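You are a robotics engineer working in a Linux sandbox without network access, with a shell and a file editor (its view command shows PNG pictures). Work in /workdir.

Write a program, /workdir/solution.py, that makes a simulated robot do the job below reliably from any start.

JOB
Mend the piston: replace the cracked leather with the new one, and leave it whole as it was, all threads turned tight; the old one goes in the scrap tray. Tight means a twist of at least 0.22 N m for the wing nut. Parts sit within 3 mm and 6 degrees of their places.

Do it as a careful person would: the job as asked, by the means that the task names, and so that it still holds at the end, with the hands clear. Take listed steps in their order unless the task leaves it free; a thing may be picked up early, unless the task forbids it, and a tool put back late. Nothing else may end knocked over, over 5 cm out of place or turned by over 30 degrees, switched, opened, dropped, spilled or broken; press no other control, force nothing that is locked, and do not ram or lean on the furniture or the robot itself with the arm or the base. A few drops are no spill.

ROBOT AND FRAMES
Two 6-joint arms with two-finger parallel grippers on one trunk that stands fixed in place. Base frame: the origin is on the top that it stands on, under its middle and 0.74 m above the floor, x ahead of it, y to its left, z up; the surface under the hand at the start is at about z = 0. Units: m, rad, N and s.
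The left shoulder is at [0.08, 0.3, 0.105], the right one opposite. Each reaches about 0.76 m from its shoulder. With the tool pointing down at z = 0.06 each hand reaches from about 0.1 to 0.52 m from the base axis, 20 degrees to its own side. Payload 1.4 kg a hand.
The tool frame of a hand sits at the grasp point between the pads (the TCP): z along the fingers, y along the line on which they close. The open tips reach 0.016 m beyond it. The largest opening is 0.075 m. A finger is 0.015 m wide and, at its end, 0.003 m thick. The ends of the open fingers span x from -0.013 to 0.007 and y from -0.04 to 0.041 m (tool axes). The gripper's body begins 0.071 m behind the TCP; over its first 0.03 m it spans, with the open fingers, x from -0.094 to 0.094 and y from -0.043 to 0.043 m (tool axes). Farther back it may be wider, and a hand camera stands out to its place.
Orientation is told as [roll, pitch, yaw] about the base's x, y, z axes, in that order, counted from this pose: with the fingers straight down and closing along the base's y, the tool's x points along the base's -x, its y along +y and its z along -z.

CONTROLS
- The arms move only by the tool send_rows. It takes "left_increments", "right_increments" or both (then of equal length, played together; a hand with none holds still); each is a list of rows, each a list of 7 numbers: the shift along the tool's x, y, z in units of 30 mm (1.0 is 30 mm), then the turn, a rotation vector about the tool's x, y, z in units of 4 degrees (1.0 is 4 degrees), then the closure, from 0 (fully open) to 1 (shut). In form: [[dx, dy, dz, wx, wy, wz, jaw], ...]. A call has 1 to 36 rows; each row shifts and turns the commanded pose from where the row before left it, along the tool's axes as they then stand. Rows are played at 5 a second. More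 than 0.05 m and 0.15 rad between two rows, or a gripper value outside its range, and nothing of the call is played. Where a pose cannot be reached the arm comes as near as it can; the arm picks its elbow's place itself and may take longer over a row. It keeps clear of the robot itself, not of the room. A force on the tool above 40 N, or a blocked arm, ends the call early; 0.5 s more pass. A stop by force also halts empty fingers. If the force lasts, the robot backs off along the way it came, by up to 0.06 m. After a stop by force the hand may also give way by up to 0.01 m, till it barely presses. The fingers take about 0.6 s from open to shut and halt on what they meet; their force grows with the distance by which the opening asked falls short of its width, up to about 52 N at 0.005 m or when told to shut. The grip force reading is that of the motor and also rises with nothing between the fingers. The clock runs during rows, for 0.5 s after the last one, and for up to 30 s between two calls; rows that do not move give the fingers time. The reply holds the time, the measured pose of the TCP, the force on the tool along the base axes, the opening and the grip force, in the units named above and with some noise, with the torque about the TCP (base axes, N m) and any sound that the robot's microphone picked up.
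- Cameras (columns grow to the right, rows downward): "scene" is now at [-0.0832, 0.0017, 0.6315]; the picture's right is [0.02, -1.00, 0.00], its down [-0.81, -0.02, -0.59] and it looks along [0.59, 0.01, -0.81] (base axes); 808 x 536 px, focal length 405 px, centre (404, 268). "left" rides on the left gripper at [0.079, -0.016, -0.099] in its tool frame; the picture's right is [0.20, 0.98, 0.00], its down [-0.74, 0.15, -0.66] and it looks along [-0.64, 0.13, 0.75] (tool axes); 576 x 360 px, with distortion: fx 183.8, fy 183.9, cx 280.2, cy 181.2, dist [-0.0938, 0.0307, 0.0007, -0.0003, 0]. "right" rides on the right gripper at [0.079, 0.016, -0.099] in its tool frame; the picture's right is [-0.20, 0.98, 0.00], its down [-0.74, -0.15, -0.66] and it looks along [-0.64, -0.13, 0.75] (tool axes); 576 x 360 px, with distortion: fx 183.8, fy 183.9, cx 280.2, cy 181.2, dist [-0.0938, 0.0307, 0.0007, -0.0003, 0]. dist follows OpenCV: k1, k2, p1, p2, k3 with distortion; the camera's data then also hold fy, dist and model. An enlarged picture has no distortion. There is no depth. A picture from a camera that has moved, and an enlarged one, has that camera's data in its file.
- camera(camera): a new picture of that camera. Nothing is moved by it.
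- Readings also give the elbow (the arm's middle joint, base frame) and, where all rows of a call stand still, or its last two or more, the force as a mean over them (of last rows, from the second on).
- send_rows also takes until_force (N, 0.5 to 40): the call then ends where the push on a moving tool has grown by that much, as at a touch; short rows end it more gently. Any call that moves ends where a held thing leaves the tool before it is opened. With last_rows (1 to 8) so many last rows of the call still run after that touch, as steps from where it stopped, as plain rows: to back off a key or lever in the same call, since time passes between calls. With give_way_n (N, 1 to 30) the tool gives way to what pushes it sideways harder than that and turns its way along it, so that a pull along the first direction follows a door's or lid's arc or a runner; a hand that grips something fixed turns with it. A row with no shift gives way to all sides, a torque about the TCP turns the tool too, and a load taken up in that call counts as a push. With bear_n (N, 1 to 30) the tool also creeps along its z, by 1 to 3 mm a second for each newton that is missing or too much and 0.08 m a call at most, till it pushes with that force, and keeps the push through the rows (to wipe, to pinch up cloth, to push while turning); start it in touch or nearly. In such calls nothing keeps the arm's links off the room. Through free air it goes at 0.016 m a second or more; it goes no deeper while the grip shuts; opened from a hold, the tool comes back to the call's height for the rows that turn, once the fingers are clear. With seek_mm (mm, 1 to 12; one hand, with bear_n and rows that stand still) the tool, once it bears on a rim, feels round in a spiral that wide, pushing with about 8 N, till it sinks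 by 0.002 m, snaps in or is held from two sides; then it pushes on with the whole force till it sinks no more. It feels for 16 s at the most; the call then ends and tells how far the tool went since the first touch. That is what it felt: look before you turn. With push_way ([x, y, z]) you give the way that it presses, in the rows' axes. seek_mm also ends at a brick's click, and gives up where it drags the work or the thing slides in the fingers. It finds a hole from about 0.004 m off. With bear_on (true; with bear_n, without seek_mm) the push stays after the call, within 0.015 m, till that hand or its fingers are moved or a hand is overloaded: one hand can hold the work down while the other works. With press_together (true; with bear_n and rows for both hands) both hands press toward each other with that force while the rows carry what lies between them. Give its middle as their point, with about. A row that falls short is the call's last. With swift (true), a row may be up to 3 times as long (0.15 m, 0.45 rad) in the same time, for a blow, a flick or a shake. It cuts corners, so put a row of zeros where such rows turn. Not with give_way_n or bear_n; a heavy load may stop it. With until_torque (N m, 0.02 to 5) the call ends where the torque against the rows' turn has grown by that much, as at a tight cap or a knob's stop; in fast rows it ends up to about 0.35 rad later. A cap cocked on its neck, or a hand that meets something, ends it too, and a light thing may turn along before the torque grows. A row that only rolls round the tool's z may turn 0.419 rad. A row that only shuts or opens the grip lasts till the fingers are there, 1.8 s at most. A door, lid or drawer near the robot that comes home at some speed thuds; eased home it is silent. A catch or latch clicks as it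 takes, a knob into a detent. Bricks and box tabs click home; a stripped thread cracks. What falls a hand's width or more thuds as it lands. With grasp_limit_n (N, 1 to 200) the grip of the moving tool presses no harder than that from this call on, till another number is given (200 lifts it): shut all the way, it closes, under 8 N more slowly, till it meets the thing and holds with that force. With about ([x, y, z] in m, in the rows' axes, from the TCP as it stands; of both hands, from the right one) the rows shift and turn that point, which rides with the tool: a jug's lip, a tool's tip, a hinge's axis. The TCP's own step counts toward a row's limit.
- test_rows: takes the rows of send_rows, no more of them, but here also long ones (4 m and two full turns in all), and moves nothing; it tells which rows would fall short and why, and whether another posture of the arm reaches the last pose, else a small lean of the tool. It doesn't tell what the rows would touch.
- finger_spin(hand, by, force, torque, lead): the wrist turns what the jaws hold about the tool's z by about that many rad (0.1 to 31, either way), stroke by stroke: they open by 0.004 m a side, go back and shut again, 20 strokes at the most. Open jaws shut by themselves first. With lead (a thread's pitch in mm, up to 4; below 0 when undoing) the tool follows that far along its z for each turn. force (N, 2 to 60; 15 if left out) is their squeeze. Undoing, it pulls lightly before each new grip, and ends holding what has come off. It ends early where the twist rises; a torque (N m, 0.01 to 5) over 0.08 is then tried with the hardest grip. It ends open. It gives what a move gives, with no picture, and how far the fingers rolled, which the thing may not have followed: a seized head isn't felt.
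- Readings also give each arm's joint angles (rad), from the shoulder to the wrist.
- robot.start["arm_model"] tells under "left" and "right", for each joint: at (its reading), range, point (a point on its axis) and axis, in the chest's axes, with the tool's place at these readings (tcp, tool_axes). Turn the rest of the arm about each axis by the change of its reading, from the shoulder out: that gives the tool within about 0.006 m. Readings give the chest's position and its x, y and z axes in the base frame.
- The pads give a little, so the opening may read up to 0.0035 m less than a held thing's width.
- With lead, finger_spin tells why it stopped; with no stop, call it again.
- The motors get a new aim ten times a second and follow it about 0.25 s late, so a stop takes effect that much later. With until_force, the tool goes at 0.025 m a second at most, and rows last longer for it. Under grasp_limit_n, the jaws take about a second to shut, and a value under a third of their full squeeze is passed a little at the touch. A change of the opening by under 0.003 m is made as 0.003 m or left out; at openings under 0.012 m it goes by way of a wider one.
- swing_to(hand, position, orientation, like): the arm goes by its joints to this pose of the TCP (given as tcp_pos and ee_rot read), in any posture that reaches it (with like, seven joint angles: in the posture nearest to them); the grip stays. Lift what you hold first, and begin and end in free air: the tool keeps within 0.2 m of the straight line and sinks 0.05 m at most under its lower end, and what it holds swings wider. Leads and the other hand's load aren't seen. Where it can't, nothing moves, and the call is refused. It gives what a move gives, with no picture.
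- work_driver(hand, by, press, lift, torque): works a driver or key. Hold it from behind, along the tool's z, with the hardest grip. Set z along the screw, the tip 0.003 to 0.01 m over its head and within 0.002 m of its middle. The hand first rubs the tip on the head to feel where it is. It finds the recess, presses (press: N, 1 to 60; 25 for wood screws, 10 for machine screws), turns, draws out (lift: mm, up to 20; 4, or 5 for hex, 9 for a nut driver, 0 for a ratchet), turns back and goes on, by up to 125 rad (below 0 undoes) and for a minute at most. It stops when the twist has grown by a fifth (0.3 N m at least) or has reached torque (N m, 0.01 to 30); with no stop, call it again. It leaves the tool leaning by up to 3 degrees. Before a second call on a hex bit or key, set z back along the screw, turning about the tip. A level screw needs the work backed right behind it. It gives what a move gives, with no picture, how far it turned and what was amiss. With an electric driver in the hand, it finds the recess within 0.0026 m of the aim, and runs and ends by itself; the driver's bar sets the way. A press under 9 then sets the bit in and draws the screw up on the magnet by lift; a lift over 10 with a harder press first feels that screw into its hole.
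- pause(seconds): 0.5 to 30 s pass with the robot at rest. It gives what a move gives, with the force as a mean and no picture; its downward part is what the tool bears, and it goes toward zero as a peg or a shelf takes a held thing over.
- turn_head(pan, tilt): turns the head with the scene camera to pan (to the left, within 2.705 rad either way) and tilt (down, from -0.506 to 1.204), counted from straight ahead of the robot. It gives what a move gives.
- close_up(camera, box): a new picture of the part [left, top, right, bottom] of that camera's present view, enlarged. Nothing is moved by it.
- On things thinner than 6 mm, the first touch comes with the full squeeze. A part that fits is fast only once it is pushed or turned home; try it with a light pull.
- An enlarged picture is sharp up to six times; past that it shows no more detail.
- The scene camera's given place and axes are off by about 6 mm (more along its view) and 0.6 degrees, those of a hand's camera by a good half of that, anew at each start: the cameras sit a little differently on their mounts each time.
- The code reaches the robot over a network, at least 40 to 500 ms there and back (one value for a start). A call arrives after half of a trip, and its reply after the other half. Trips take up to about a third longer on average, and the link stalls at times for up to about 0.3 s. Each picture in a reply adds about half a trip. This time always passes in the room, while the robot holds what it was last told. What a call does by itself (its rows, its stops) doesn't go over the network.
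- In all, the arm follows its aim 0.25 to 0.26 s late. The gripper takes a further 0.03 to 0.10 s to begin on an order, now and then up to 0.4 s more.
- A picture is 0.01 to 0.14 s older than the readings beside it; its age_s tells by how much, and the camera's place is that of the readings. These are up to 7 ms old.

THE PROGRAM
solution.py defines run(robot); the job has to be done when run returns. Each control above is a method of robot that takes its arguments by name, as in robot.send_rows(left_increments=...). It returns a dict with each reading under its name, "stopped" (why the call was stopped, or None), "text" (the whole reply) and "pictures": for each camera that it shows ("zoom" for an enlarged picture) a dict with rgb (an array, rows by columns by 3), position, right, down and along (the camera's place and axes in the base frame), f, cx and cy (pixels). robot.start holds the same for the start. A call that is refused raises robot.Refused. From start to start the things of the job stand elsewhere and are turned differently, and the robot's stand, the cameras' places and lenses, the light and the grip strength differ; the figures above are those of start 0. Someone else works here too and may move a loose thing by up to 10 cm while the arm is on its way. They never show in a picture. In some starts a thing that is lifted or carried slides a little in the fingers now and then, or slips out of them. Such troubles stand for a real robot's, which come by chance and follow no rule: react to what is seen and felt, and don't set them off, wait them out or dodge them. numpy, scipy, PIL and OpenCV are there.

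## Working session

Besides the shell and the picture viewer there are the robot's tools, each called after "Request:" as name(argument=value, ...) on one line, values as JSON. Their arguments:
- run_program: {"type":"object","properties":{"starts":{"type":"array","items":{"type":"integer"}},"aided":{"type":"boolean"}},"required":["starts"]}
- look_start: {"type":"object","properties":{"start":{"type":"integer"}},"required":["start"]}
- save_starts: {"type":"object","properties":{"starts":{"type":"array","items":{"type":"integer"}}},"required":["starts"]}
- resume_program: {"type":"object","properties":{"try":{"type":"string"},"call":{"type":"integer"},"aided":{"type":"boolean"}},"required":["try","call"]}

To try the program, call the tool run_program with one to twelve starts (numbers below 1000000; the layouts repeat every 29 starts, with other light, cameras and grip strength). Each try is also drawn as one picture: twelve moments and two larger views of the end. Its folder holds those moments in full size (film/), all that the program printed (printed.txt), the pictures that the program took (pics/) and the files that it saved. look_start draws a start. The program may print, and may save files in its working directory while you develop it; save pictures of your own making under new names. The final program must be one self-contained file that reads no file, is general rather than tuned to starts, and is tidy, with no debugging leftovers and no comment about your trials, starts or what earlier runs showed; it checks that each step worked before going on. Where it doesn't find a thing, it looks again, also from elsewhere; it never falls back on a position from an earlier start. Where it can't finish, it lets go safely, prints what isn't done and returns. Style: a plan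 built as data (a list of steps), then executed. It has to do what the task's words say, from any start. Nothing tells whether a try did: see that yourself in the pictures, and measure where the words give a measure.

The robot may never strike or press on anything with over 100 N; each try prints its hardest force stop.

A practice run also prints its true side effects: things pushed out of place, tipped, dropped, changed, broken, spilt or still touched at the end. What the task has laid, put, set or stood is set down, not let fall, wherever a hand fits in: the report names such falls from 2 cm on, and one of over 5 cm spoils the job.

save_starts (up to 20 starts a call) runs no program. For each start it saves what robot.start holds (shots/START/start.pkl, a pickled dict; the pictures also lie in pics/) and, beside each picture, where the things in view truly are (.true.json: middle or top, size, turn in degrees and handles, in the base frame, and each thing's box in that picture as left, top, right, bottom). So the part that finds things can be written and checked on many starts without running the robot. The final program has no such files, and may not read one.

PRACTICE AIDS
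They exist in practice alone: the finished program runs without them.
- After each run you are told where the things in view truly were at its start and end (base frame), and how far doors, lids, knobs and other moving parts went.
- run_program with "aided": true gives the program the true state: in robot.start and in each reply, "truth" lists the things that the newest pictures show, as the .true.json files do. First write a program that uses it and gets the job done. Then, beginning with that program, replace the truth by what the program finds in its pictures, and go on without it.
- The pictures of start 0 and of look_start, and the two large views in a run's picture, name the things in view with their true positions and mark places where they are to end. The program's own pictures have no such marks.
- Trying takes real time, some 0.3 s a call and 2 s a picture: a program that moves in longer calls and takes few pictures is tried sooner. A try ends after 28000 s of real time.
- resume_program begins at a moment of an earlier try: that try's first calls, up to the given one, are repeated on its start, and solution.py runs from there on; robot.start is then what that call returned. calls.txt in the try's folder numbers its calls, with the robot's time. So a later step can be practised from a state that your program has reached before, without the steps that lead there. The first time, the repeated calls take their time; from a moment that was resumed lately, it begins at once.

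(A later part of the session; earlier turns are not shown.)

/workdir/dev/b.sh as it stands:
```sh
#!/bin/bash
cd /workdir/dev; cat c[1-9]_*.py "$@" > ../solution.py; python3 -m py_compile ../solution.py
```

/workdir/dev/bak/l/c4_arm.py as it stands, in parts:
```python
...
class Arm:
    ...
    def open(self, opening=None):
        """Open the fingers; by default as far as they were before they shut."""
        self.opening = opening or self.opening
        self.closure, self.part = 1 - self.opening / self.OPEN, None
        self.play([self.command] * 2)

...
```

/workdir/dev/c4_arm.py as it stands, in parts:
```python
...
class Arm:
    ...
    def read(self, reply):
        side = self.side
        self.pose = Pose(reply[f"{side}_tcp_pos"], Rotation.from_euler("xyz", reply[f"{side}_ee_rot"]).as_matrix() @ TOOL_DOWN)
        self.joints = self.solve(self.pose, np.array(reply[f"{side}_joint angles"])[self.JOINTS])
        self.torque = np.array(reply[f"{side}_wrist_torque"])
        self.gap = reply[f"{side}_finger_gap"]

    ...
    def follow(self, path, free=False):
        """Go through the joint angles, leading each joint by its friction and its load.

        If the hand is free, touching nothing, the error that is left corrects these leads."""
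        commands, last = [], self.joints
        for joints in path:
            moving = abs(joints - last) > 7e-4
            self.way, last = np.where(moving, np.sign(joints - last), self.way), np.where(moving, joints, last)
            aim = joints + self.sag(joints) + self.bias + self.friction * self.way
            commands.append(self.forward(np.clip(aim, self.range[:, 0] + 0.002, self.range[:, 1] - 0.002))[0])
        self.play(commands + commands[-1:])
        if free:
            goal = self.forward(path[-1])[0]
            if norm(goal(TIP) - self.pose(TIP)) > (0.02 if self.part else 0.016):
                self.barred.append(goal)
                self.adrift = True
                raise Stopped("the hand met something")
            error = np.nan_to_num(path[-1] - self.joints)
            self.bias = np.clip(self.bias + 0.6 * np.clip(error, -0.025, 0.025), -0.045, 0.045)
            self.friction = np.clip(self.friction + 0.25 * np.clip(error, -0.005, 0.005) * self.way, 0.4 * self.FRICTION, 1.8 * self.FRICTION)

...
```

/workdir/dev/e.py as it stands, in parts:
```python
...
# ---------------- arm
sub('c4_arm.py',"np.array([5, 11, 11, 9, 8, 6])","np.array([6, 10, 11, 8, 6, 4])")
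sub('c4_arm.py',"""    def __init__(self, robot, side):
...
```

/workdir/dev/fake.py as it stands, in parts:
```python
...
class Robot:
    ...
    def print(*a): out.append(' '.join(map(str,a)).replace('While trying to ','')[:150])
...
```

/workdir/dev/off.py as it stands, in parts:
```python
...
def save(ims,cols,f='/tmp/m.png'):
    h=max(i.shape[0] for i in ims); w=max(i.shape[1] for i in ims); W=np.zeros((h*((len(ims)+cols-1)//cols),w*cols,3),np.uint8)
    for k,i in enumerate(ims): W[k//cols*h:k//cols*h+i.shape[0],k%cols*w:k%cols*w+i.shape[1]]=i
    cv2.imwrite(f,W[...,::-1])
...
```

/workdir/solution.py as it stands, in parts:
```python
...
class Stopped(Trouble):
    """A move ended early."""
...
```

```bash
cd /workdir/dev; python3 - <<'E'
s=open('c4_arm.py').read()
old="""                self.barred.append(goal)
                self.adrift = True
                raise Stopped("the hand met something")"""
new="""                self.barred.append(goal)
                self.bias, self.adrift = self.bias / 2, True
                raise Stopped("the hand met something")"""
assert s.count(old)==1
open('c4_arm.py','w').write(s.replace(old,new))
E
./b.sh; mkdir -p bak/q; cp c[1-9]_*.py ../solution.py bak/q/; md5sum ../solution.py; wc -l ../solution.py; python3 -m pyflakes ../solution.py 2>&1 | head; timeout 500 python3 fake.py "range(0,2)" sm 2>&1 | tail -8; cat c2_vision.py
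```

```text
984ea25e32b77db90ccc77b92bf5948d  ../solution.py
1706 ../solution.py
python3.13: No module named pyflakes
0 OK t 1139 calls 548 pics 185 cpu 15 (0.022, 'piston') ([280, -40, 180], 0, 0) 10 8
1 OK t 1074 calls 560 pics 159 cpu 16 (0.016, 'leaflet') ([280, -40, 180], 0, 0) 3 3
# ---------------------------------------------------------------- seeing

class Shape:
    """Edge model, in mm: turned profiles (radius, height), a pair of flat wings, free lines."""
    CELL = 0.1
    WING = 2.0

    def __init__(self, profiles=(), wing=None, lines=(), step=1.2):
        self.profiles = [np.array(p, float) for p in profiles]
        self.round = wing is None and not lines
        self.step = step
        self.solid = self._raster(self.profiles)
        self.wing = None if wing is None else self._raster([np.array(wing, float)])
        lines = list(lines)
        if wing is not None:
            lines += [[(side * r, face * self.WING, z) for r, z in wing] for side in (-1, 1) for face in (-1, 1)]
        edges = [self._line(a, b) for line in lines for a, b in zip(line, line[1:])]
        edges += [self._circle(r, z) for p in self.profiles for r, z in p if r > 0]
        self.fixed = np.vstack(edges)

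    def _raster(self, polygons):
        cells = np.zeros((1800, 320), np.uint8)
        for polygon in polygons:
            cv2.fillPoly(cells, [np.round((polygon + [0, 1]) / self.CELL).astype(np.int32)], 1)
        return cv2.erode(cells, np.ones((5, 5), np.uint8)) > 0

    def _line(self, a, b):
        a, b = np.array(a, float), np.array(b, float)
        n = max(2, int(norm(b - a) / self.step))
        return np.c_[a + np.outer((np.arange(n) + 0.5) / n, b - a), np.tile(unit(b - a), (n, 1))]

    def _circle(self, r, z):
        t = np.linspace(0, 2 * np.pi, max(30, int(2 * np.pi * r / self.step)), endpoint=False)
        return np.c_[r * np.cos(t), r * np.sin(t), z + 0 * t, -np.sin(t), np.cos(t), 0 * t]

    def _outlines(self, eye):
        distance, bearing = np.hypot(*eye[:2]), np.arctan2(eye[1], eye[0])
        for profile in self.profiles:
            for (r0, z0), (r1, z1) in zip(profile, profile[1:]):
                if z1 - z0 > 1.5:
                    cosine = (r0 + (r1 - r0) / (z1 - z0) * (eye[2] - z0)) / max(distance, 1e-6)
                    if abs(cosine) < 1:
                        for t in (bearing + np.arccos(cosine), bearing - np.arccos(cosine)):
                            yield self._line((r0 * np.cos(t), r0 * np.sin(t), z0), (r1 * np.cos(t), r1 * np.sin(t), z1))

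    def _radius(self, x, y):
        return np.hypot(x, y)

    def _inside(self, cells, r, z):
        return cells[np.clip(((z + 1) / self.CELL).astype(int), 0, cells.shape[0] - 1),
                     np.clip((r / self.CELL).astype(int), 0, cells.shape[1] - 1)]

    def hides(self, points, eye):
        """Which of the points (m, own frame) lie behind this shape, as seen from eye."""
        reach = np.r_[np.arange(0.5, 8, 0.5), np.arange(8, 90, 1.5)]
        x, y, z = np.moveaxis(points[:, None] / MM + unit(eye - points)[:, None] * reach[:, None], 2, 0)
        hit = self._inside(self.solid, self._radius(x, y), z)
        if self.wing is not None:
            hit |= (abs(y) < self.WING - 0.2) & self._inside(self.wing, abs(x), z)
        return hit.any(1)

    def edges(self, eye):
        """Points (m) and directions of the edges that show from eye."""
        edges = np.vstack([self.fixed, *self._outlines(eye / MM)])
        edges = edges[~self.hides(edges[:, :3] * MM, eye)]
        return edges[:, :3] * MM, edges[:, 3:]


class Basin(Shape):
    """A profile that runs round a rectangle instead of an axis; core is half its length and width."""

    def __init__(self, profile, core, step):
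        self.core = np.array(core)
        super().__init__([profile], step=step)
        self.round = False

    def _circle(self, r, z):
        corners = [(*(self.core * signs + r * np.array([np.cos(t), np.sin(t)])), z)
                   for k, signs in enumerate([(1, 1), (-1, 1), (-1, -1), (1, -1)]) for t in np.linspace(k, k + 1, 4) * np.pi / 2]
        return np.vstack([self._line(a, b) for a, b in zip(corners, corners[1:] + corners[:1])])

    def _outlines(self, eye):
        return []

    def _radius(self, x, y):
        return np.hypot(np.maximum(abs(x) - self.core[0], 0), np.maximum(abs(y) - self.core[1], 0))


class View:
    """A picture with its camera; the camera's z looks along, x is right and y is down."""

    def __init__(self, picture, shift=0.0):
        axes = np.array([picture["right"], picture["down"], picture["along"]], float).T
        self.camera = Pose(np.array(picture["position"]) + shift, Rotation.from_matrix(axes).as_matrix())
        self.f, self.centre = picture["f"], np.array([picture["cx"], picture["cy"]]) - 0.5
        self.dist = picture.get("dist", (0, 0))
        self.rgb = np.asarray(picture["rgb"])
        self.size = np.array(self.rgb.shape[1::-1])
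        self.image = cv2.GaussianBlur(self.rgb.astype(np.float32), (0, 0), 0.8)
        self.usual = np.median(self.image[::8, ::8], (0, 1)) + 4
        self.covers = []
        self._directions = None

    def project(self, points):
        v = self.camera.inverse()(points)
        flat = v[..., :2] / np.maximum(v[..., 2:], 1e-3)
        r2 = np.minimum((flat ** 2).sum(-1, keepdims=True), 6)
        return self.centre + self.f * flat * (1 + self.dist[0] * r2 + self.dist[1] * r2 ** 2)

    def shows(self, pixels, margin=4):
        return ((pixels > margin) & (pixels < self.size - 1 - margin)).all(-1)

    def sample(self, pixels):
        pixels = pixels.astype(np.float32)
        return cv2.remap(self.image, pixels[..., 0], pixels[..., 1], cv2.INTER_LINEAR, borderMode=cv2.BORDER_REPLICATE)

    def tint(self, points):
        """How far red exceeds green and blue at these points, beyond what it does in the whole picture."""
        colour = np.log((np.median(self.sample(self.project(points)[None])[0], 0) + 4) / self.usual)
        return colour[0] - colour[1:]

    def directions(self):
        """Per pixel, the direction of the edge there as a doubled angle, weighted by its clearness."""
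        if self._directions is None:
            image = cv2.GaussianBlur(np.sqrt(self.image + 4), (0, 0), 0.7)
            gx, gy = cv2.Sobel(image, cv2.CV_32F, 1, 0) / 8, cv2.Sobel(image, cv2.CV_32F, 0, 1) / 8
            xx, yy, xy = (gx * gx).sum(2), (gy * gy).sum(2), (gx * gy).sum(2)
            total = xx + yy + 0.12 ** 2
            self._directions = cv2.GaussianBlur(np.dstack([(xx - yy) / total, 2 * xy / total]), (0, 0), 1.5)
        return self._directions

    def outline(self, shape, pose):
        """The shape's edges that show here: their points in space, pixels and pixel normals."""
        points, tangents = shape.edges(pose.inverse()(self.camera.p))
        points, tangents = pose(points), tangents @ pose.R.T
        pixels = self.project(points)
        keep = self.shows(pixels)
        for cover, at in self.covers:
            keep &= ~cover.hides(at.inverse()(points), at.inverse()(self.camera.p))
        points, pixels = points[keep], pixels[keep]
        along = unit(self.project(points + tangents[keep] * 1e-4) - pixels)
        return points, pixels, np.c_[-along[:, 1], along[:, 0]]

    def match(self, pixels, normals, reach):
        """How far along each normal the nearest edge of the picture lies, and how clear it is."""
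        steps = np.arange(-np.ceil(2 * reach) - 1, np.ceil(2 * reach) + 1.1, 0.5)
        line = pixels[:, None] + normals[:, None] * steps[:, None]
        across = np.c_[normals[:, 1], -normals[:, 0]][:, None]
        colours = sum(self.sample(line + across * k) for k in (-2, 0, 2)) / 3
        slope = np.linalg.norm(colours[:, 2:] - colours[:, :-2], axis=2)
        a, b, c = slope[:, :-2], slope[:, 1:-1], slope[:, 2:]
        strength = np.where((b >= c) & (b > a), b, 0) / (2 * np.sqrt(colours[:, 2:-2].mean(2) + 4))
        best = (strength / (strength + 0.3) * np.exp(-0.5 * (steps[2:-2] / reach) ** 2)).argmax(1)
        pick = np.arange(len(best)), best
        fine = np.clip(0.5 * (a - c)[pick] / np.minimum((a - 2 * b + c)[pick], -1e-6), -0.5, 0.5)
        return steps[2:-2][best] + 0.5 * fine, np.clip((strength[pick] - 0.08) / 0.2, 0, 1)

    def all_round(self, shape, pose):
        """Whether the shape's edges agree with the picture in every direction, and not just along straight lines."""
        _, pixels, normals = self.outline(shape, pose)
        miss, clear = self.match(pixels, normals, 1.2)
        ways = np.arange(8) * np.pi / 8
        weights = (normals @ [np.cos(ways), np.sin(ways)]) ** 4
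        return ((clear * (abs(miss) < 1)) @ weights).min() > 0.18 * weights.sum(0).mean()


def search(view, shape, guesses, reach, depths=(0,)):
    """Slide each guess over the picture by up to reach; gives (score, pose), best first."""
    field, found = view.directions(), []
    for guess in guesses:
        points, _, normals = view.outline(shape, guess)
        if len(points) < max(20, len(shape.fixed) / 10):
            continue
        sight = points.mean(0) - view.camera.p
        doubled = np.c_[normals[:, 0] ** 2 - normals[:, 1] ** 2, 2 * normals[:, 0] * normals[:, 1]]
        for depth in depths:
            back = unit(sight) * depth
            scale = (sight + back) @ view.camera.axis / view.f
            span = int(min(reach / scale, 300)) + 1
            pixels = np.round(view.project(points + back)).astype(int)
            low, high = pixels.min(0), pixels.max(0) + 1
            template = np.zeros((*(high - low)[::-1], 2), np.float32)
            np.add.at(template, tuple((pixels - low).T[::-1]), doubled)
            move = np.array([[1, 0, span - low[0]], [0, 1, span - low[1]]], np.float32)
            window = cv2.warpAffine(field, move, tuple(int(v) for v in high - low + 2 * span), flags=cv2.INTER_NEAREST)
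            _, score, _, where = cv2.minMaxLoc(cv2.matchTemplate(window, template, cv2.TM_CCORR))
            slide = view.camera.R[:, :2] @ (np.array(where) - span) * scale
            found.append((score / len(points), guess.shifted(back + slide)))
    return sorted(found, key=lambda entry: -entry[0])


def refine(views, shape, pose, tilt=10 * DEG, reaches=(5, 3, 2, 1.5, 1.2)):
    """Fit the shape's edges to those of the pictures; gives the share that agrees, and the pose.

    tilt tells how far the axis is expected to differ from that of the given pose."""
    first, share = pose, 0.0
    for reach in reaches:
        outlines = [(view, *view.outline(shape, pose)) for view in views]
        outlines = [entry for entry in outlines if len(entry[1])]
        if sum(len(entry[1]) for entry in outlines) < 20:
            return 0.0, pose
        middle = np.vstack([entry[1] for entry in outlines]).mean(0)
        rows = []
        for view, points, pixels, normals in outlines:
            shift = np.stack([((view.project(points + e * 1e-5) - pixels) * normals).sum(1) for e in np.eye(3)], 1) / 1e-5
            rows.append(np.c_[shift, np.cross(points - middle, shift) @ pose.R, np.c_[view.match(pixels, normals, reach)]])
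        rows = np.vstack(rows)
        jacobian, miss, clear = rows[:, :6], rows[:, 6], rows[:, 7]
        stiff = np.array([1e4, 1e4, 1e4, 10 / tilt ** 2, 10 / tilt ** 2, 1e12 if shape.round else 100])
        pull = stiff * np.r_[0, 0, 0, rotvec(pose.R.T @ first.R)[:2], 0]
        change = np.zeros(6)
        for _ in range(5):
            weighted = jacobian.T * clear / (1 + ((miss - jacobian @ change) / (reach / 2)) ** 2)
            change = np.linalg.solve(weighted @ jacobian + np.diag(stiff), weighted @ miss + pull)
        pose = pose.turned(rotation(pose.R @ change[3:]), middle).shifted(change[:3])
        share = float((clear * (abs(miss - jacobian @ change) < 1)).mean())
    return share, pose


def distinct(found, count, least):
    """The first poses of a search that differ from one another."""
    kept = []
    for _, pose in found:
        if len(kept) < count and all(norm(pose.p - other.p) + 0.03 * norm(pose.R - other.R) > least for other in kept):
            kept.append(pose)
    return kept


def locate(view, shape, guesses, reach, depth, tilt=10 * DEG, rise=np.inf):
    """Find the shape within reach (across the view), depth (along it) and rise (upward) of one of the guesses."""
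    def near(poses, across, along):
        found = search(view, shape, poses, across, np.linspace(-along, along, 2 * int(np.ceil(along / 0.005)) + 1))
        return [(score, pose) for score, pose in found if abs(pose.p[2] - guesses[0].p[2]) < rise]

    def best_of(found):
        poses = [pose for _, pose in found[:2]] + distinct(found, 4, 0.004) + distinct(found, 4, 0.012)
        fits = [refine([view], shape, pose, tilt) for pose in dict.fromkeys(poses)]
        fits += [refine([view], shape, pose, tilt, (8, 6, 5, 4, 3, 2, 1.5, 1.2)) for pose in poses[:1]]
        return max(fits, key=lambda fit: fit[0], default=(0.0, guesses[0]))

    found = near(guesses, reach, depth)
    if reach > 0.015:
        found = near(distinct(found, 5, reach / 3), reach / 2, depth / 2)
    share, pose = best_of(found)
    if len(guesses) > 1 and not shape.round:
        pose = pose.turned(swing(pose.axis, max((guess.axis for guess in guesses), key=pose.axis.dot)), pose.p)
        return best_of(near([pose @ spun(turn) for turn in range(-9, 10, 2)], 0.003, 0.003))
    return share, pose


def grid(middle, reach, spacing):
    """Points on the table, as far from the middle as reach tells for x and y."""
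    xs, ys = [np.linspace(m - r, m + r, int(np.ceil(2 * r / spacing - 1e-6)) + 1) for m, r in zip(middle, reach)]
    return np.array([(x, y, 0) for x in xs for y in ys])


def grounded(view, pose, stance):
    """The pose, moved along the line of sight till it has the stance on the table."""
    eye = view.camera.p
    return Pose(eye + (pose.p - eye) * (eye[2] - stance.p[2]) / (eye[2] - pose.p[2]), stance.R)


def scan(view, thing, stances, middle, reach, spacing):
    """Where the thing may stand on the table around a point; gives poses, the likeliest first."""
    places = grid(middle, reach, spacing)
    places = places[view.shows(view.project(places))]
    rough = [(score, grounded(view, pose, stance)) for stance in stances
             for score, pose in search(view, thing.shape, [stance.shifted(place) for place in places], 0.6 * spacing)
             if thing.has_its_colour(view, pose)]
    kept = distinct(sorted(rough, key=lambda entry: -entry[0]), 16, 0.012)
    fits = [refine([view], thing.shape, pose, 4 * DEG) for _, pose in search(view, thing.shape, kept, 0.008)[:8]]
    return [pose for share, pose in sorted(fits, key=lambda fit: -fit[0]) if share > 0.4]


class Camera:
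    """One of the robot's cameras; shift tells how far it sits from where it is said to be."""

    def __init__(self, robot, name):
        self.robot, self.name = robot, name
        self.whole = View(robot.start["pictures"][name])
        self.shift = np.zeros(3)

    def zoom(self, points, margin):
        """An enlarged picture that holds these points, with a margin (m) around them."""
        whole = self.whole
        pad = margin * whole.f / np.linalg.norm(points - whole.camera.p, axis=1).min()
        pixels = whole.project(points)
        low, high = np.clip([pixels.min(0) - pad, pixels.max(0) + pad], 0, whole.size)
        half = whole.size / 2 * np.clip(((high - low) / whole.size).max(), 1 / 6, 0.9)
        middle = np.clip((low + high) / 2, half, whole.size - half)
        box = [int(round(v)) for v in (*(middle - half), *(middle + half))]
        return View(self.robot.close_up(camera=self.name, box=box)["pictures"]["zoom"], self.shift)
```

Request:
run_program(starts=[406,407,408,409,410,411,412,413,414,415,416,417])

```text
start 406: the program ran to its end; ended at 1202 s after 673 calls; force stops 0; side effects: none; picture: runs/072_start406/film.png
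truly, at the start (base frame, m): new leather middle [0.374, 0.094, 0.008], turned -98.0 degrees; brass valve seat middle [0.29, 0.15, 0.084], turned -90.0 degrees; red valve disc middle [0.29, 0.15, 0.104], turned -90.0 degrees; iron valve weight middle [0.29, 0.15, 0.119], turned -90.0 degrees; wing nut middle [0.29, 0.15, 0.154], turned -90.0 degrees; cracked leather middle [0.29, 0.15, 0.073], turned -90.0 degrees; scrap top [0.37, -0.1, 0.004], turned -90.0 degrees; piston leaflet middle [0.614, 0.278, 0.133], turned -91.0 degrees; scrap tray middle [0.37, -0.1, 0.012], turned -90.0 degrees; seedling pot middle [0.65, -0.44, 0.043], turned 0.0 degrees
truly, at the end (base frame, m): 
The piston is mended.

start 407: the program ran to its end; ended at 1452 s after 760 calls; force stops 0; side effects: none; picture: runs/072_start407/film.png
truly, at the start (base frame, m): new leather middle [0.393, 0.1, 0.008], turned 24.0 degrees; brass valve seat middle [0.29, 0.15, 0.084], turned -90.0 degrees; red valve disc middle [0.29, 0.15, 0.104], turned -90.0 degrees; iron valve weight middle [0.29, 0.15, 0.119], turned -90.0 degrees; steel collar middle [0.29, 0.15, 0.136], turned -90.0 degrees; wing nut middle [0.29, 0.15, 0.154], turned -90.0 degrees; cracked leather middle [0.29, 0.15, 0.073], turned -90.0 degrees; scrap top [0.37, -0.1, 0.004], turned -90.0 degrees; piston leaflet middle [0.56, 0.275, 0.133], turned -89.0 degrees; scrap tray middle [0.37, -0.1, 0.012], turned -90.0 degrees; seedling pot middle [0.65, -0.44, 0.043], turned 0.0 degrees
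truly, at the end (base frame, m): new leather middle [0.29, 0.15, 0.074], turned 65.0 degrees; brass valve seat middle [0.29, 0.149, 0.085], turned -13.0 degrees; red valve disc middle [0.291, 0.15, 0.104], turned -32.0 degrees; iron valve weight middle [0.29, 0.15, 0.119], turned -92.0 degrees; steel collar middle [0.29, 0.149, 0.136], turned 0.0 degrees; wing nut middle [0.29, 0.15, 0.154], turned -101.0 degrees; cracked leather middle [0.37, -0.094, 0.012], turned 50.0 degrees; scrap top [0.37, -0.1, 0.004], turned -90.0 degrees; piston leaflet middle [0.56, 0.275, 0.133], turned -89.0 degrees; scrap tray middle [0.37, -0.1, 0.012], turned -90.0 degrees; seedling pot middle [0.65, -0.44, 0.043], turned 0.0 degrees
While trying to fit the valve seat: stopped in row 5 (left hand): the held thing left the tool; the commanded pose is now the measured one.
While trying to fit the valve disc: the valve disc has tipped in the fingers.
The piston is mended.

start 408: the program ran to its end; ended at 1387 s after 762 calls; force stops 0; side effects: none; picture: runs/072_start408/film.png
truly, at the start (base frame, m): new leather middle [0.162, 0.165, 0.008], turned -50.0 degrees; brass valve seat middle [0.29, 0.15, 0.084], turned -90.0 degrees; red valve disc middle [0.29, 0.15, 0.104], turned -90.0 degrees; iron valve weight middle [0.29, 0.15, 0.119], turned -90.0 degrees; steel collar middle [0.29, 0.15, 0.136], turned -90.0 degrees; wing nut middle [0.29, 0.15, 0.154], turned -90.0 degrees; cracked leather middle [0.29, 0.15, 0.073], turned -90.0 degrees; scrap top [0.37, -0.1, 0.004], turned -90.0 degrees; piston leaflet middle [0.575, 0.19, 0.133], turned -98.0 degrees; scrap tray middle [0.37, -0.1, 0.012], turned -90.0 degrees; seedling pot middle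 [0.65, -0.44, 0.043], turned 0.0 degrees
truly, at the end (base frame, m): new leather middle [0.289, 0.15, 0.074], turned -83.0 degrees; brass valve seat middle [0.29, 0.149, 0.085], turned -1.0 degrees; red valve disc middle [0.29, 0.149, 0.104], turned -105.0 degrees; iron valve weight middle [0.29, 0.15, 0.119], turned -117.0 degrees; steel collar middle [0.29, 0.149, 0.136], turned -94.0 degrees; wing nut middle [0.29, 0.15, 0.154], turned -98.0 degrees; cracked leather middle [0.365, -0.1, 0.012], turned 56.0 degrees; scrap top [0.37, -0.1, 0.004], turned -90.0 degrees; scrap tray middle [0.37, -0.1, 0.012], turned -90.0 degrees; piston leaflet middle [0.575, 0.19, 0.133], turned -98.0 degrees; seedling pot middle [0.65, -0.44, 0.043], turned 0.0 degrees
While trying to fit the valve weight: the valve weight is not where it was expected.
The piston is mended.

start 409: the program ran to its end; ended at 1484 s after 719 calls; force stops 0; side effects: none; picture: runs/072_start409/film.png
truly, at the start (base frame, m): new leather middle [0.155, 0.144, 0.008], turned 155.0 degrees; brass valve seat middle [0.29, 0.15, 0.084], turned -90.0 degrees; red valve disc middle [0.29, 0.15, 0.104], turned -90.0 degrees; iron valve weight middle [0.29, 0.15, 0.119], turned -90.0 degrees; steel collar middle [0.29, 0.15, 0.136], turned -90.0 degrees; wing nut middle [0.29, 0.15, 0.154], turned -90.0 degrees; cracked leather middle [0.29, 0.15, 0.073], turned -90.0 degrees; scrap top [0.293, -0.107, 0.004], turned 172.0 degrees; piston leaflet middle [0.564, 0.289, 0.133], turned -83.0 degrees; scrap tray middle [0.293, -0.107, 0.012], turned 172.0 degrees; seedling pot middle [0.65, -0.44, 0.043], turned 0.0 degrees
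truly, at the end (base frame, m): new leather middle [0.29, 0.149, 0.074], turned -77.0 degrees; brass valve seat middle [0.29, 0.149, 0.085], turned -92.0 degrees; red valve disc middle [0.291, 0.15, 0.104], turned -91.0 degrees; iron valve weight middle [0.291, 0.15, 0.119], turned -1.0 degrees; steel collar middle [0.291, 0.15, 0.136], turned -91.0 degrees; wing nut middle [0.29, 0.15, 0.154], turned -103.0 degrees; cracked leather middle [0.289, -0.109, 0.012], turned 132.0 degrees; scrap top [0.293, -0.107, 0.004], turned 172.0 degrees; piston leaflet middle [0.564, 0.289, 0.133], turned -83.0 degrees; scrap tray middle [0.293, -0.107, 0.012], turned 172.0 degrees; seedling pot middle [0.65, -0.44, 0.043], turned 0.0 degrees
While trying to fit the new leather: the new leather is not seen in the hand.
While trying to fit the valve seat: the valve seat is not where it was expected.
The piston is mended.

start 410: the program ran to its end; ended at 1331 s after 724 calls; force stops 0; side effects: none; picture: runs/072_start410/film.png
truly, at the start (base frame, m): new leather middle [0.172, 0.151, 0.008], turned 138.0 degrees; brass valve seat middle [0.29, 0.15, 0.084], turned -90.0 degrees; red valve disc middle [0.29, 0.15, 0.104], turned -90.0 degrees; iron valve weight middle [0.29, 0.15, 0.119], turned -90.0 degrees; steel collar middle [0.29, 0.15, 0.136], turned -90.0 degrees; wing nut middle [0.29, 0.15, 0.154], turned -90.0 degrees; cracked leather middle [0.29, 0.15, 0.073], turned -90.0 degrees; scrap top [0.37, -0.1, 0.004], turned -90.0 degrees; piston leaflet middle [0.571, 0.173, 0.133], turned -96.0 degrees; scrap tray middle [0.37, -0.1, 0.012], turned -90.0 degrees; seedling pot middle [0.65, -0.44, 0.043], turned 0.0 degrees
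truly, at the end (base frame, m): 
While trying to set the valve disc aside: the fingers did not close on the part.
The piston is mended.

start 411: the program ran to its end; ended at 1444 s after 752 calls; force stops 0; side effects: none; picture: runs/072_start411/film.png
truly, at the start (base frame, m): new leather middle [0.255, 0.073, 0.008], turned 143.0 degrees; brass valve seat middle [0.29, -0.05, 0.084], turned -90.0 degrees; red valve disc middle [0.29, -0.05, 0.104], turned -90.0 degrees; iron valve weight middle [0.29, -0.05, 0.119], turned -90.0 degrees; steel collar middle [0.29, -0.05, 0.136], turned -90.0 degrees; wing nut middle [0.29, -0.05, 0.154], turned -90.0 degrees; cracked leather middle [0.29, -0.05, 0.073], turned -90.0 degrees; scrap top [0.25, -0.314, 0.004], turned -135.0 degrees; scrap tray middle [0.25, -0.314, 0.012], turned -135.0 degrees; piston leaflet middle [0.559, -0.028, 0.133], turned -84.0 degrees; seedling pot middle [0.65, -0.64, 0.043], turned 0.0 degrees
truly, at the end (base frame, m): new leather middle [0.289, -0.05, 0.074], turned -160.0 degrees; brass valve seat middle [0.29, -0.049, 0.085], turned -92.0 degrees; red valve disc middle [0.29, -0.051, 0.104], turned -61.0 degrees; iron valve weight middle [0.289, -0.05, 0.119], turned -89.0 degrees; steel collar middle [0.291, -0.05, 0.136], turned -75.0 degrees; wing nut middle [0.29, -0.05, 0.154], turned -13.0 degrees; cracked leather middle [0.247, -0.313, 0.012], turned -109.0 degrees; scrap top [0.25, -0.314, 0.004], turned -135.0 degrees; scrap tray middle [0.25, -0.314, 0.012], turned -135.0 degrees
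While trying to fit the valve disc: the valve disc is stuck on the rod.
The piston is mended.

start 412: the program ran to its end; ended at 1362 s after 695 calls; force stops 0; side effects: none; picture: runs/072_start412/film.png
truly, at the start (base frame, m): new leather middle [0.141, 0.081, 0.008], turned -128.0 degrees; brass valve seat middle [0.29, 0.15, 0.084], turned -90.0 degrees; red valve disc middle [0.29, 0.15, 0.104], turned -90.0 degrees; iron valve weight middle [0.29, 0.15, 0.119], turned -90.0 degrees; steel collar middle [0.29, 0.15, 0.136], turned -90.0 degrees; wing nut middle [0.29, 0.15, 0.154], turned -90.0 degrees; cracked leather middle [0.29, 0.15, 0.073], turned -90.0 degrees; scrap top [0.283, -0.094, 0.004], turned -90.0 degrees; piston leaflet middle [0.594, 0.235, 0.133], turned -90.0 degrees; scrap tray middle [0.283, -0.094, 0.012], turned -90.0 degrees; seedling pot middle [0.65, -0.44, 0.043], turned 0.0 degrees
truly, at the end (base frame, m): new leather middle [0.29, 0.149, 0.074], turned -65.0 degrees; brass valve seat middle [0.29, 0.149, 0.085], turned -92.0 degrees; red valve disc middle [0.29, 0.149, 0.104], turned -106.0 degrees; iron valve weight middle [0.291, 0.149, 0.119], turned -92.0 degrees; steel collar middle [0.291, 0.15, 0.136], turned -4.0 degrees; wing nut middle [0.29, 0.15, 0.154], turned -104.0 degrees; cracked leather middle [0.283, -0.094, 0.012], turned 53.0 degrees; scrap top [0.283, -0.094, 0.004], turned -90.0 degrees; scrap tray middle [0.283, -0.094, 0.012], turned -90.0 degrees; piston leaflet middle [0.594, 0.235, 0.133], turned -90.0 degrees; seedling pot middle [0.65, -0.44, 0.043], turned 0.0 degrees
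The piston is mended.

start 413: the program ran to its end; ended at 1594 s after 714 calls; force stops 0; side effects: none; picture: runs/072_start413/film.png
truly, at the start (base frame, m): new leather middle [0.19, 0.122, 0.008], turned 153.0 degrees; brass valve seat middle [0.29, 0.15, 0.084], turned -90.0 degrees; red valve disc middle [0.29, 0.15, 0.104], turned -90.0 degrees; iron valve weight middle [0.29, 0.15, 0.119], turned -90.0 degrees; steel collar middle [0.29, 0.15, 0.136], turned -90.0 degrees; wing nut middle [0.29, 0.15, 0.154], turned -90.0 degrees; cracked leather middle [0.29, 0.15, 0.073], turned -90.0 degrees; scrap top [0.298, -0.054, 0.004], turned -7.0 degrees; piston leaflet middle [0.539, 0.209, 0.133], turned -89.0 degrees; scrap tray middle [0.298, -0.054, 0.012], turned -7.0 degrees; seedling pot middle [0.65, -0.44, 0.043], turned 0.0 degrees
truly, at the end (base frame, m): new leather middle [0.291, 0.15, 0.073], turned -132.0 degrees; brass valve seat middle [0.29, 0.15, 0.084], turned -2.0 degrees; red valve disc middle [0.29, 0.15, 0.104], turned -60.0 degrees; iron valve weight middle [0.29, 0.149, 0.119], turned -1.0 degrees; steel collar middle [0.29, 0.15, 0.136], turned -91.0 degrees; wing nut middle [0.29, 0.15, 0.154], turned -116.0 degrees; cracked leather middle [0.299, -0.049, 0.012], turned 140.0 degrees; scrap top [0.298, -0.054, 0.004], turned -7.0 degrees; piston leaflet middle [0.539, 0.209, 0.133], turned -89.0 degrees; scrap tray middle [0.298, -0.054, 0.012], turned -7.0 degrees; seedling pot middle [0.65, -0.44, 0.043], turned 0.0 degrees
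The piston is mended.

start 414: the program ran to its end; ended at 1473 s after 784 calls; force stops 0; side effects: none; picture: runs/072_start414/film.png
truly, at the start (base frame, m): new leather middle [0.165, 0.041, 0.008], turned -149.0 degrees; brass valve seat middle [0.29, 0.15, 0.084], turned -90.0 degrees; red valve disc middle [0.29, 0.15, 0.104], turned -90.0 degrees; iron valve weight middle [0.29, 0.15, 0.119], turned -90.0 degrees; steel collar middle [0.29, 0.15, 0.136], turned -90.0 degrees; wing nut middle [0.29, 0.15, 0.154], turned -90.0 degrees; cracked leather middle [0.29, 0.15, 0.073], turned -90.0 degrees; scrap top [0.37, -0.1, 0.004], turned -90.0 degrees; scrap tray middle [0.37, -0.1, 0.012], turned -90.0 degrees; piston leaflet middle [0.615, 0.194, 0.133], turned -92.0 degrees; seedling pot middle [0.65, -0.44, 0.043], turned 0.0 degrees
truly, at the end (base frame, m): new leather middle [0.29, 0.151, 0.074], turned -104.0 degrees; brass valve seat middle [0.291, 0.15, 0.085], turned -89.0 degrees; red valve disc middle [0.291, 0.149, 0.104], turned -133.0 degrees; iron valve weight middle [0.29, 0.15, 0.119], turned 2.0 degrees; steel collar middle [0.29, 0.149, 0.136], turned -73.0 degrees; wing nut middle [0.29, 0.15, 0.154], turned -108.0 degrees; cracked leather middle [0.373, -0.099, 0.012], turned 86.0 degrees; scrap top [0.37, -0.1, 0.004], turned -90.0 degrees; scrap tray middle [0.37, -0.1, 0.012], turned -90.0 degrees; piston leaflet middle [0.615, 0.194, 0.133], turned -92.0 degrees; seedling pot middle [0.65, -0.44, 0.043], turned 0.0 degrees
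While trying to fit the new leather: the new leather is stuck on the rod.
While trying to fit the new leather: the new leather is stuck on the rod.
While trying to fit the valve disc: the valve disc is not where it was expected.
While trying to start the wing nut on its thread: the wing nut slipped from the fingers.
The piston is mended.

start 415: the program ran to its end; ended at 1238 s after 682 calls; force stops 0; side effects: none; picture: runs/072_start415/film.png
truly, at the start (base frame, m): new leather middle [0.353, 0.078, 0.008], turned 41.0 degrees; brass valve seat middle [0.29, 0.15, 0.084], turned -90.0 degrees; red valve disc middle [0.29, 0.15, 0.104], turned -90.0 degrees; iron valve weight middle [0.29, 0.15, 0.119], turned -90.0 degrees; steel collar middle [0.29, 0.15, 0.136], turned -90.0 degrees; wing nut middle [0.29, 0.15, 0.154], turned -90.0 degrees; cracked leather middle [0.29, 0.15, 0.073], turned -90.0 degrees; scrap top [0.37, -0.1, 0.004], turned -90.0 degrees; piston leaflet middle [0.57, 0.152, 0.133], turned -91.0 degrees; scrap tray middle [0.37, -0.1, 0.012], turned -90.0 degrees; seedling pot middle [0.65, -0.44, 0.043], turned 0.0 degrees
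truly, at the end (base frame, m): new leather middle [0.291, 0.15, 0.074], turned -4.0 degrees; brass valve seat middle [0.29, 0.15, 0.085], turned 0.0 degrees; red valve disc middle [0.29, 0.149, 0.104], turned -47.0 degrees; iron valve weight middle [0.29, 0.149, 0.119], turned -91.0 degrees; steel collar middle [0.29, 0.149, 0.136], turned -1.0 degrees; wing nut middle [0.29, 0.15, 0.154], turned -100.0 degrees; cracked leather middle [0.374, -0.101, 0.012], turned 60.0 degrees; scrap top [0.37, -0.1, 0.004], turned -90.0 degrees; scrap tray middle [0.37, -0.1, 0.012], turned -90.0 degrees; piston leaflet middle [0.57, 0.152, 0.133], turned -91.0 degrees; seedling pot middle [0.65, -0.44, 0.043], turned 0.0 degrees
The piston is mended.

start 416: the program ran to its end; ended at 1308 s after 750 calls; force stops 0; side effects: none; picture: runs/072_start416/film.png
truly, at the start (base frame, m): new leather middle [0.195, -0.076, 0.008], turned 11.0 degrees; brass valve seat middle [0.29, 0.15, 0.084], turned -90.0 degrees; red valve disc middle [0.29, 0.15, 0.104], turned -90.0 degrees; iron valve weight middle [0.29, 0.15, 0.119], turned -90.0 degrees; steel collar middle [0.29, 0.15, 0.136], turned -90.0 degrees; wing nut middle [0.29, 0.15, 0.154], turned -90.0 degrees; cracked leather middle [0.29, 0.15, 0.073], turned -90.0 degrees; scrap top [0.37, -0.1, 0.004], turned -90.0 degrees; piston leaflet middle [0.557, 0.168, 0.133], turned -91.0 degrees; scrap tray middle [0.37, -0.1, 0.012], turned -90.0 degrees; seedling pot middle [0.65, -0.44, 0.043], turned 0.0 degrees
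truly, at the end (base frame, m): 
While trying to fit the new leather: the new leather is stuck on the rod.
While trying to fit the valve disc: the valve disc is not where it was expected.
While trying to fit the valve weight: the valve weight slipped from the fingers.
The piston is mended.

start 417: the program ran to its end; ended at 1246 s after 699 calls; force stops 0; side effects: none; picture: runs/072_start417/film.png
truly, at the start (base frame, m): new leather middle [0.318, 0.02, 0.008], turned 89.0 degrees; brass valve seat middle [0.29, 0.15, 0.084], turned -90.0 degrees; red valve disc middle [0.29, 0.15, 0.104], turned -90.0 degrees; iron valve weight middle [0.29, 0.15, 0.119], turned -90.0 degrees; steel collar middle [0.29, 0.15, 0.136], turned -90.0 degrees; wing nut middle [0.29, 0.15, 0.154], turned -90.0 degrees; cracked leather middle [0.29, 0.15, 0.073], turned -90.0 degrees; scrap top [0.37, -0.1, 0.004], turned -90.0 degrees; piston leaflet middle [0.593, 0.223, 0.133], turned -85.0 degrees; scrap tray middle [0.37, -0.1, 0.012], turned -90.0 degrees; seedling pot middle [0.65, -0.44, 0.043], turned 0.0 degrees
truly, at the end (base frame, m): new leather middle [0.29, 0.149, 0.074], turned 163.0 degrees; brass valve seat middle [0.289, 0.15, 0.085], turned -91.0 degrees; red valve disc middle [0.29, 0.149, 0.104], turned -1.0 degrees; iron valve weight middle [0.29, 0.149, 0.119], turned -90.0 degrees; steel collar middle [0.29, 0.149, 0.136], turned -49.0 degrees; wing nut middle [0.29, 0.15, 0.154], turned -105.0 degrees; cracked leather middle [0.374, -0.1, 0.012], turned 58.0 degrees; scrap top [0.37, -0.1, 0.004], turned -90.0 degrees; scrap tray middle [0.37, -0.1, 0.012], turned -90.0 degrees; piston leaflet middle [0.593,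 0.223, 0.133], turned -85.0 degrees; seedling pot middle [0.65, -0.44, 0.043], turned 0.0 degrees
The piston is mended.
```

```bash
cd /workdir; python3 - <<'E'
from PIL import Image
ims=[Image.open(f'runs/072_start{s}/film.png') for s in (406,410,416)]
print(ims[0].size)
W=ims[0].size[0]
out=Image.new('RGB',(1200,3*0+900),'white')
for i,im in enumerate(ims):
    c=im.crop((0,im.size[1]-400,W,im.size[1])); c=c.resize((int(W*300/400),300))
    out.paste(c,(0,300*i))
out.save('/tmp/e.png')
E
ls runs/072_start406/film | tail -4
```

```text
(1280, 1000)
08_715s.png
09_884s.png
10_1040s.png
11_1202s.png
```

View /tmp/e.png

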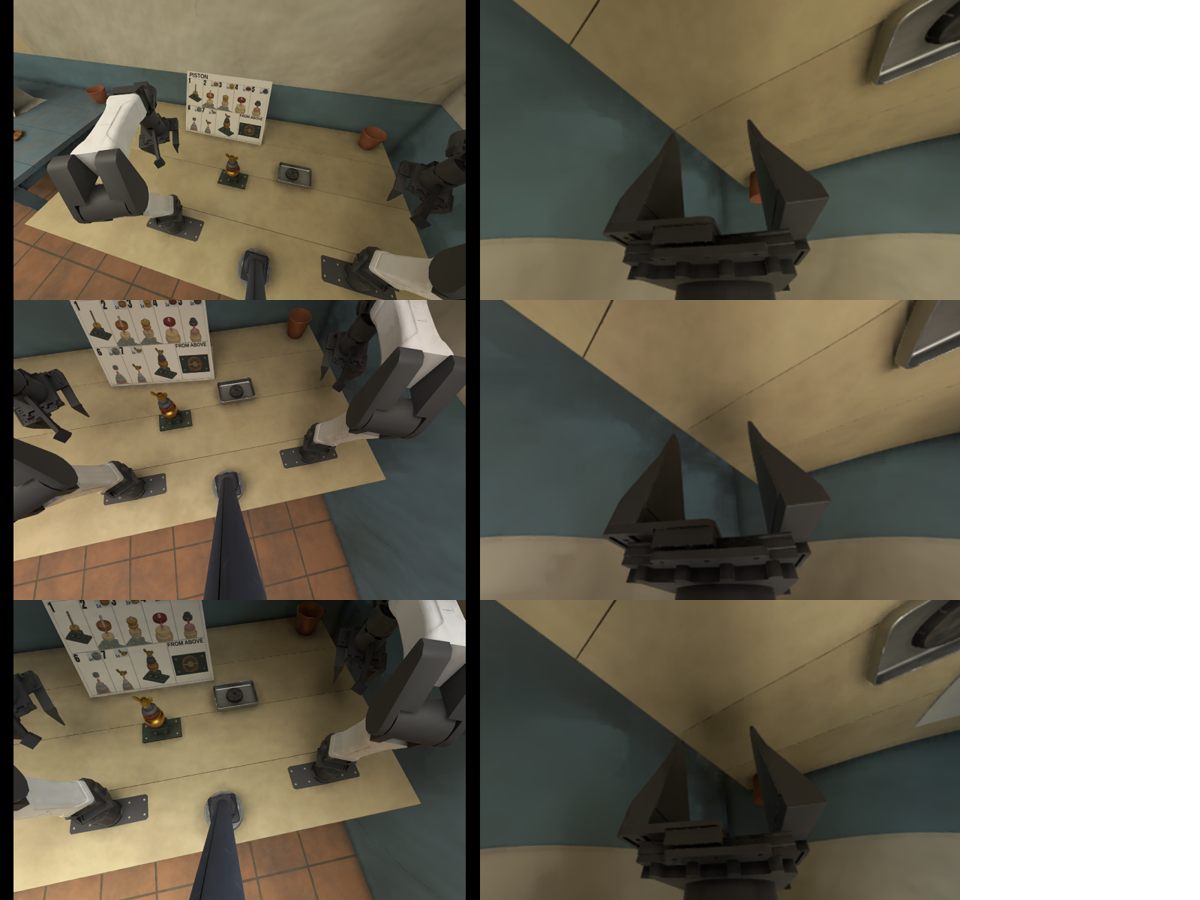

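```bash
cd /workdir; cat > dev/last.py <<'E'
import sys,glob
from PIL import Image, ImageDraw
run=sys.argv[1]; starts=sys.argv[2:]
cols=4; w,h=384,240
out=Image.new('RGB',(cols*w,((len(starts)+cols-1)//cols)*h),'white')
for i,s in enumerate(starts):
    f=sorted(glob.glob(f'/workdir/runs/{run}_start{s}/pics/*zoom*.png')+glob.glob(f'/workdir/runs/{run}_start{s}/pics/*zoom*.jpg'))[-1]
    im=Image.open(f).convert('RGB').resize((w,h)); ImageDraw.Draw(im).text((4,4),s,fill='red')
    out.paste(im,((i%cols)*w,(i//cols)*h))
out.save('/tmp/l.png')
E
ls runs/072_start406/pics | tail -4; python3 dev/last.py 072 406 410 416 417
```

```text
726_zoom.json
726_zoom.png
727_zoom.json
727_zoom.png
```

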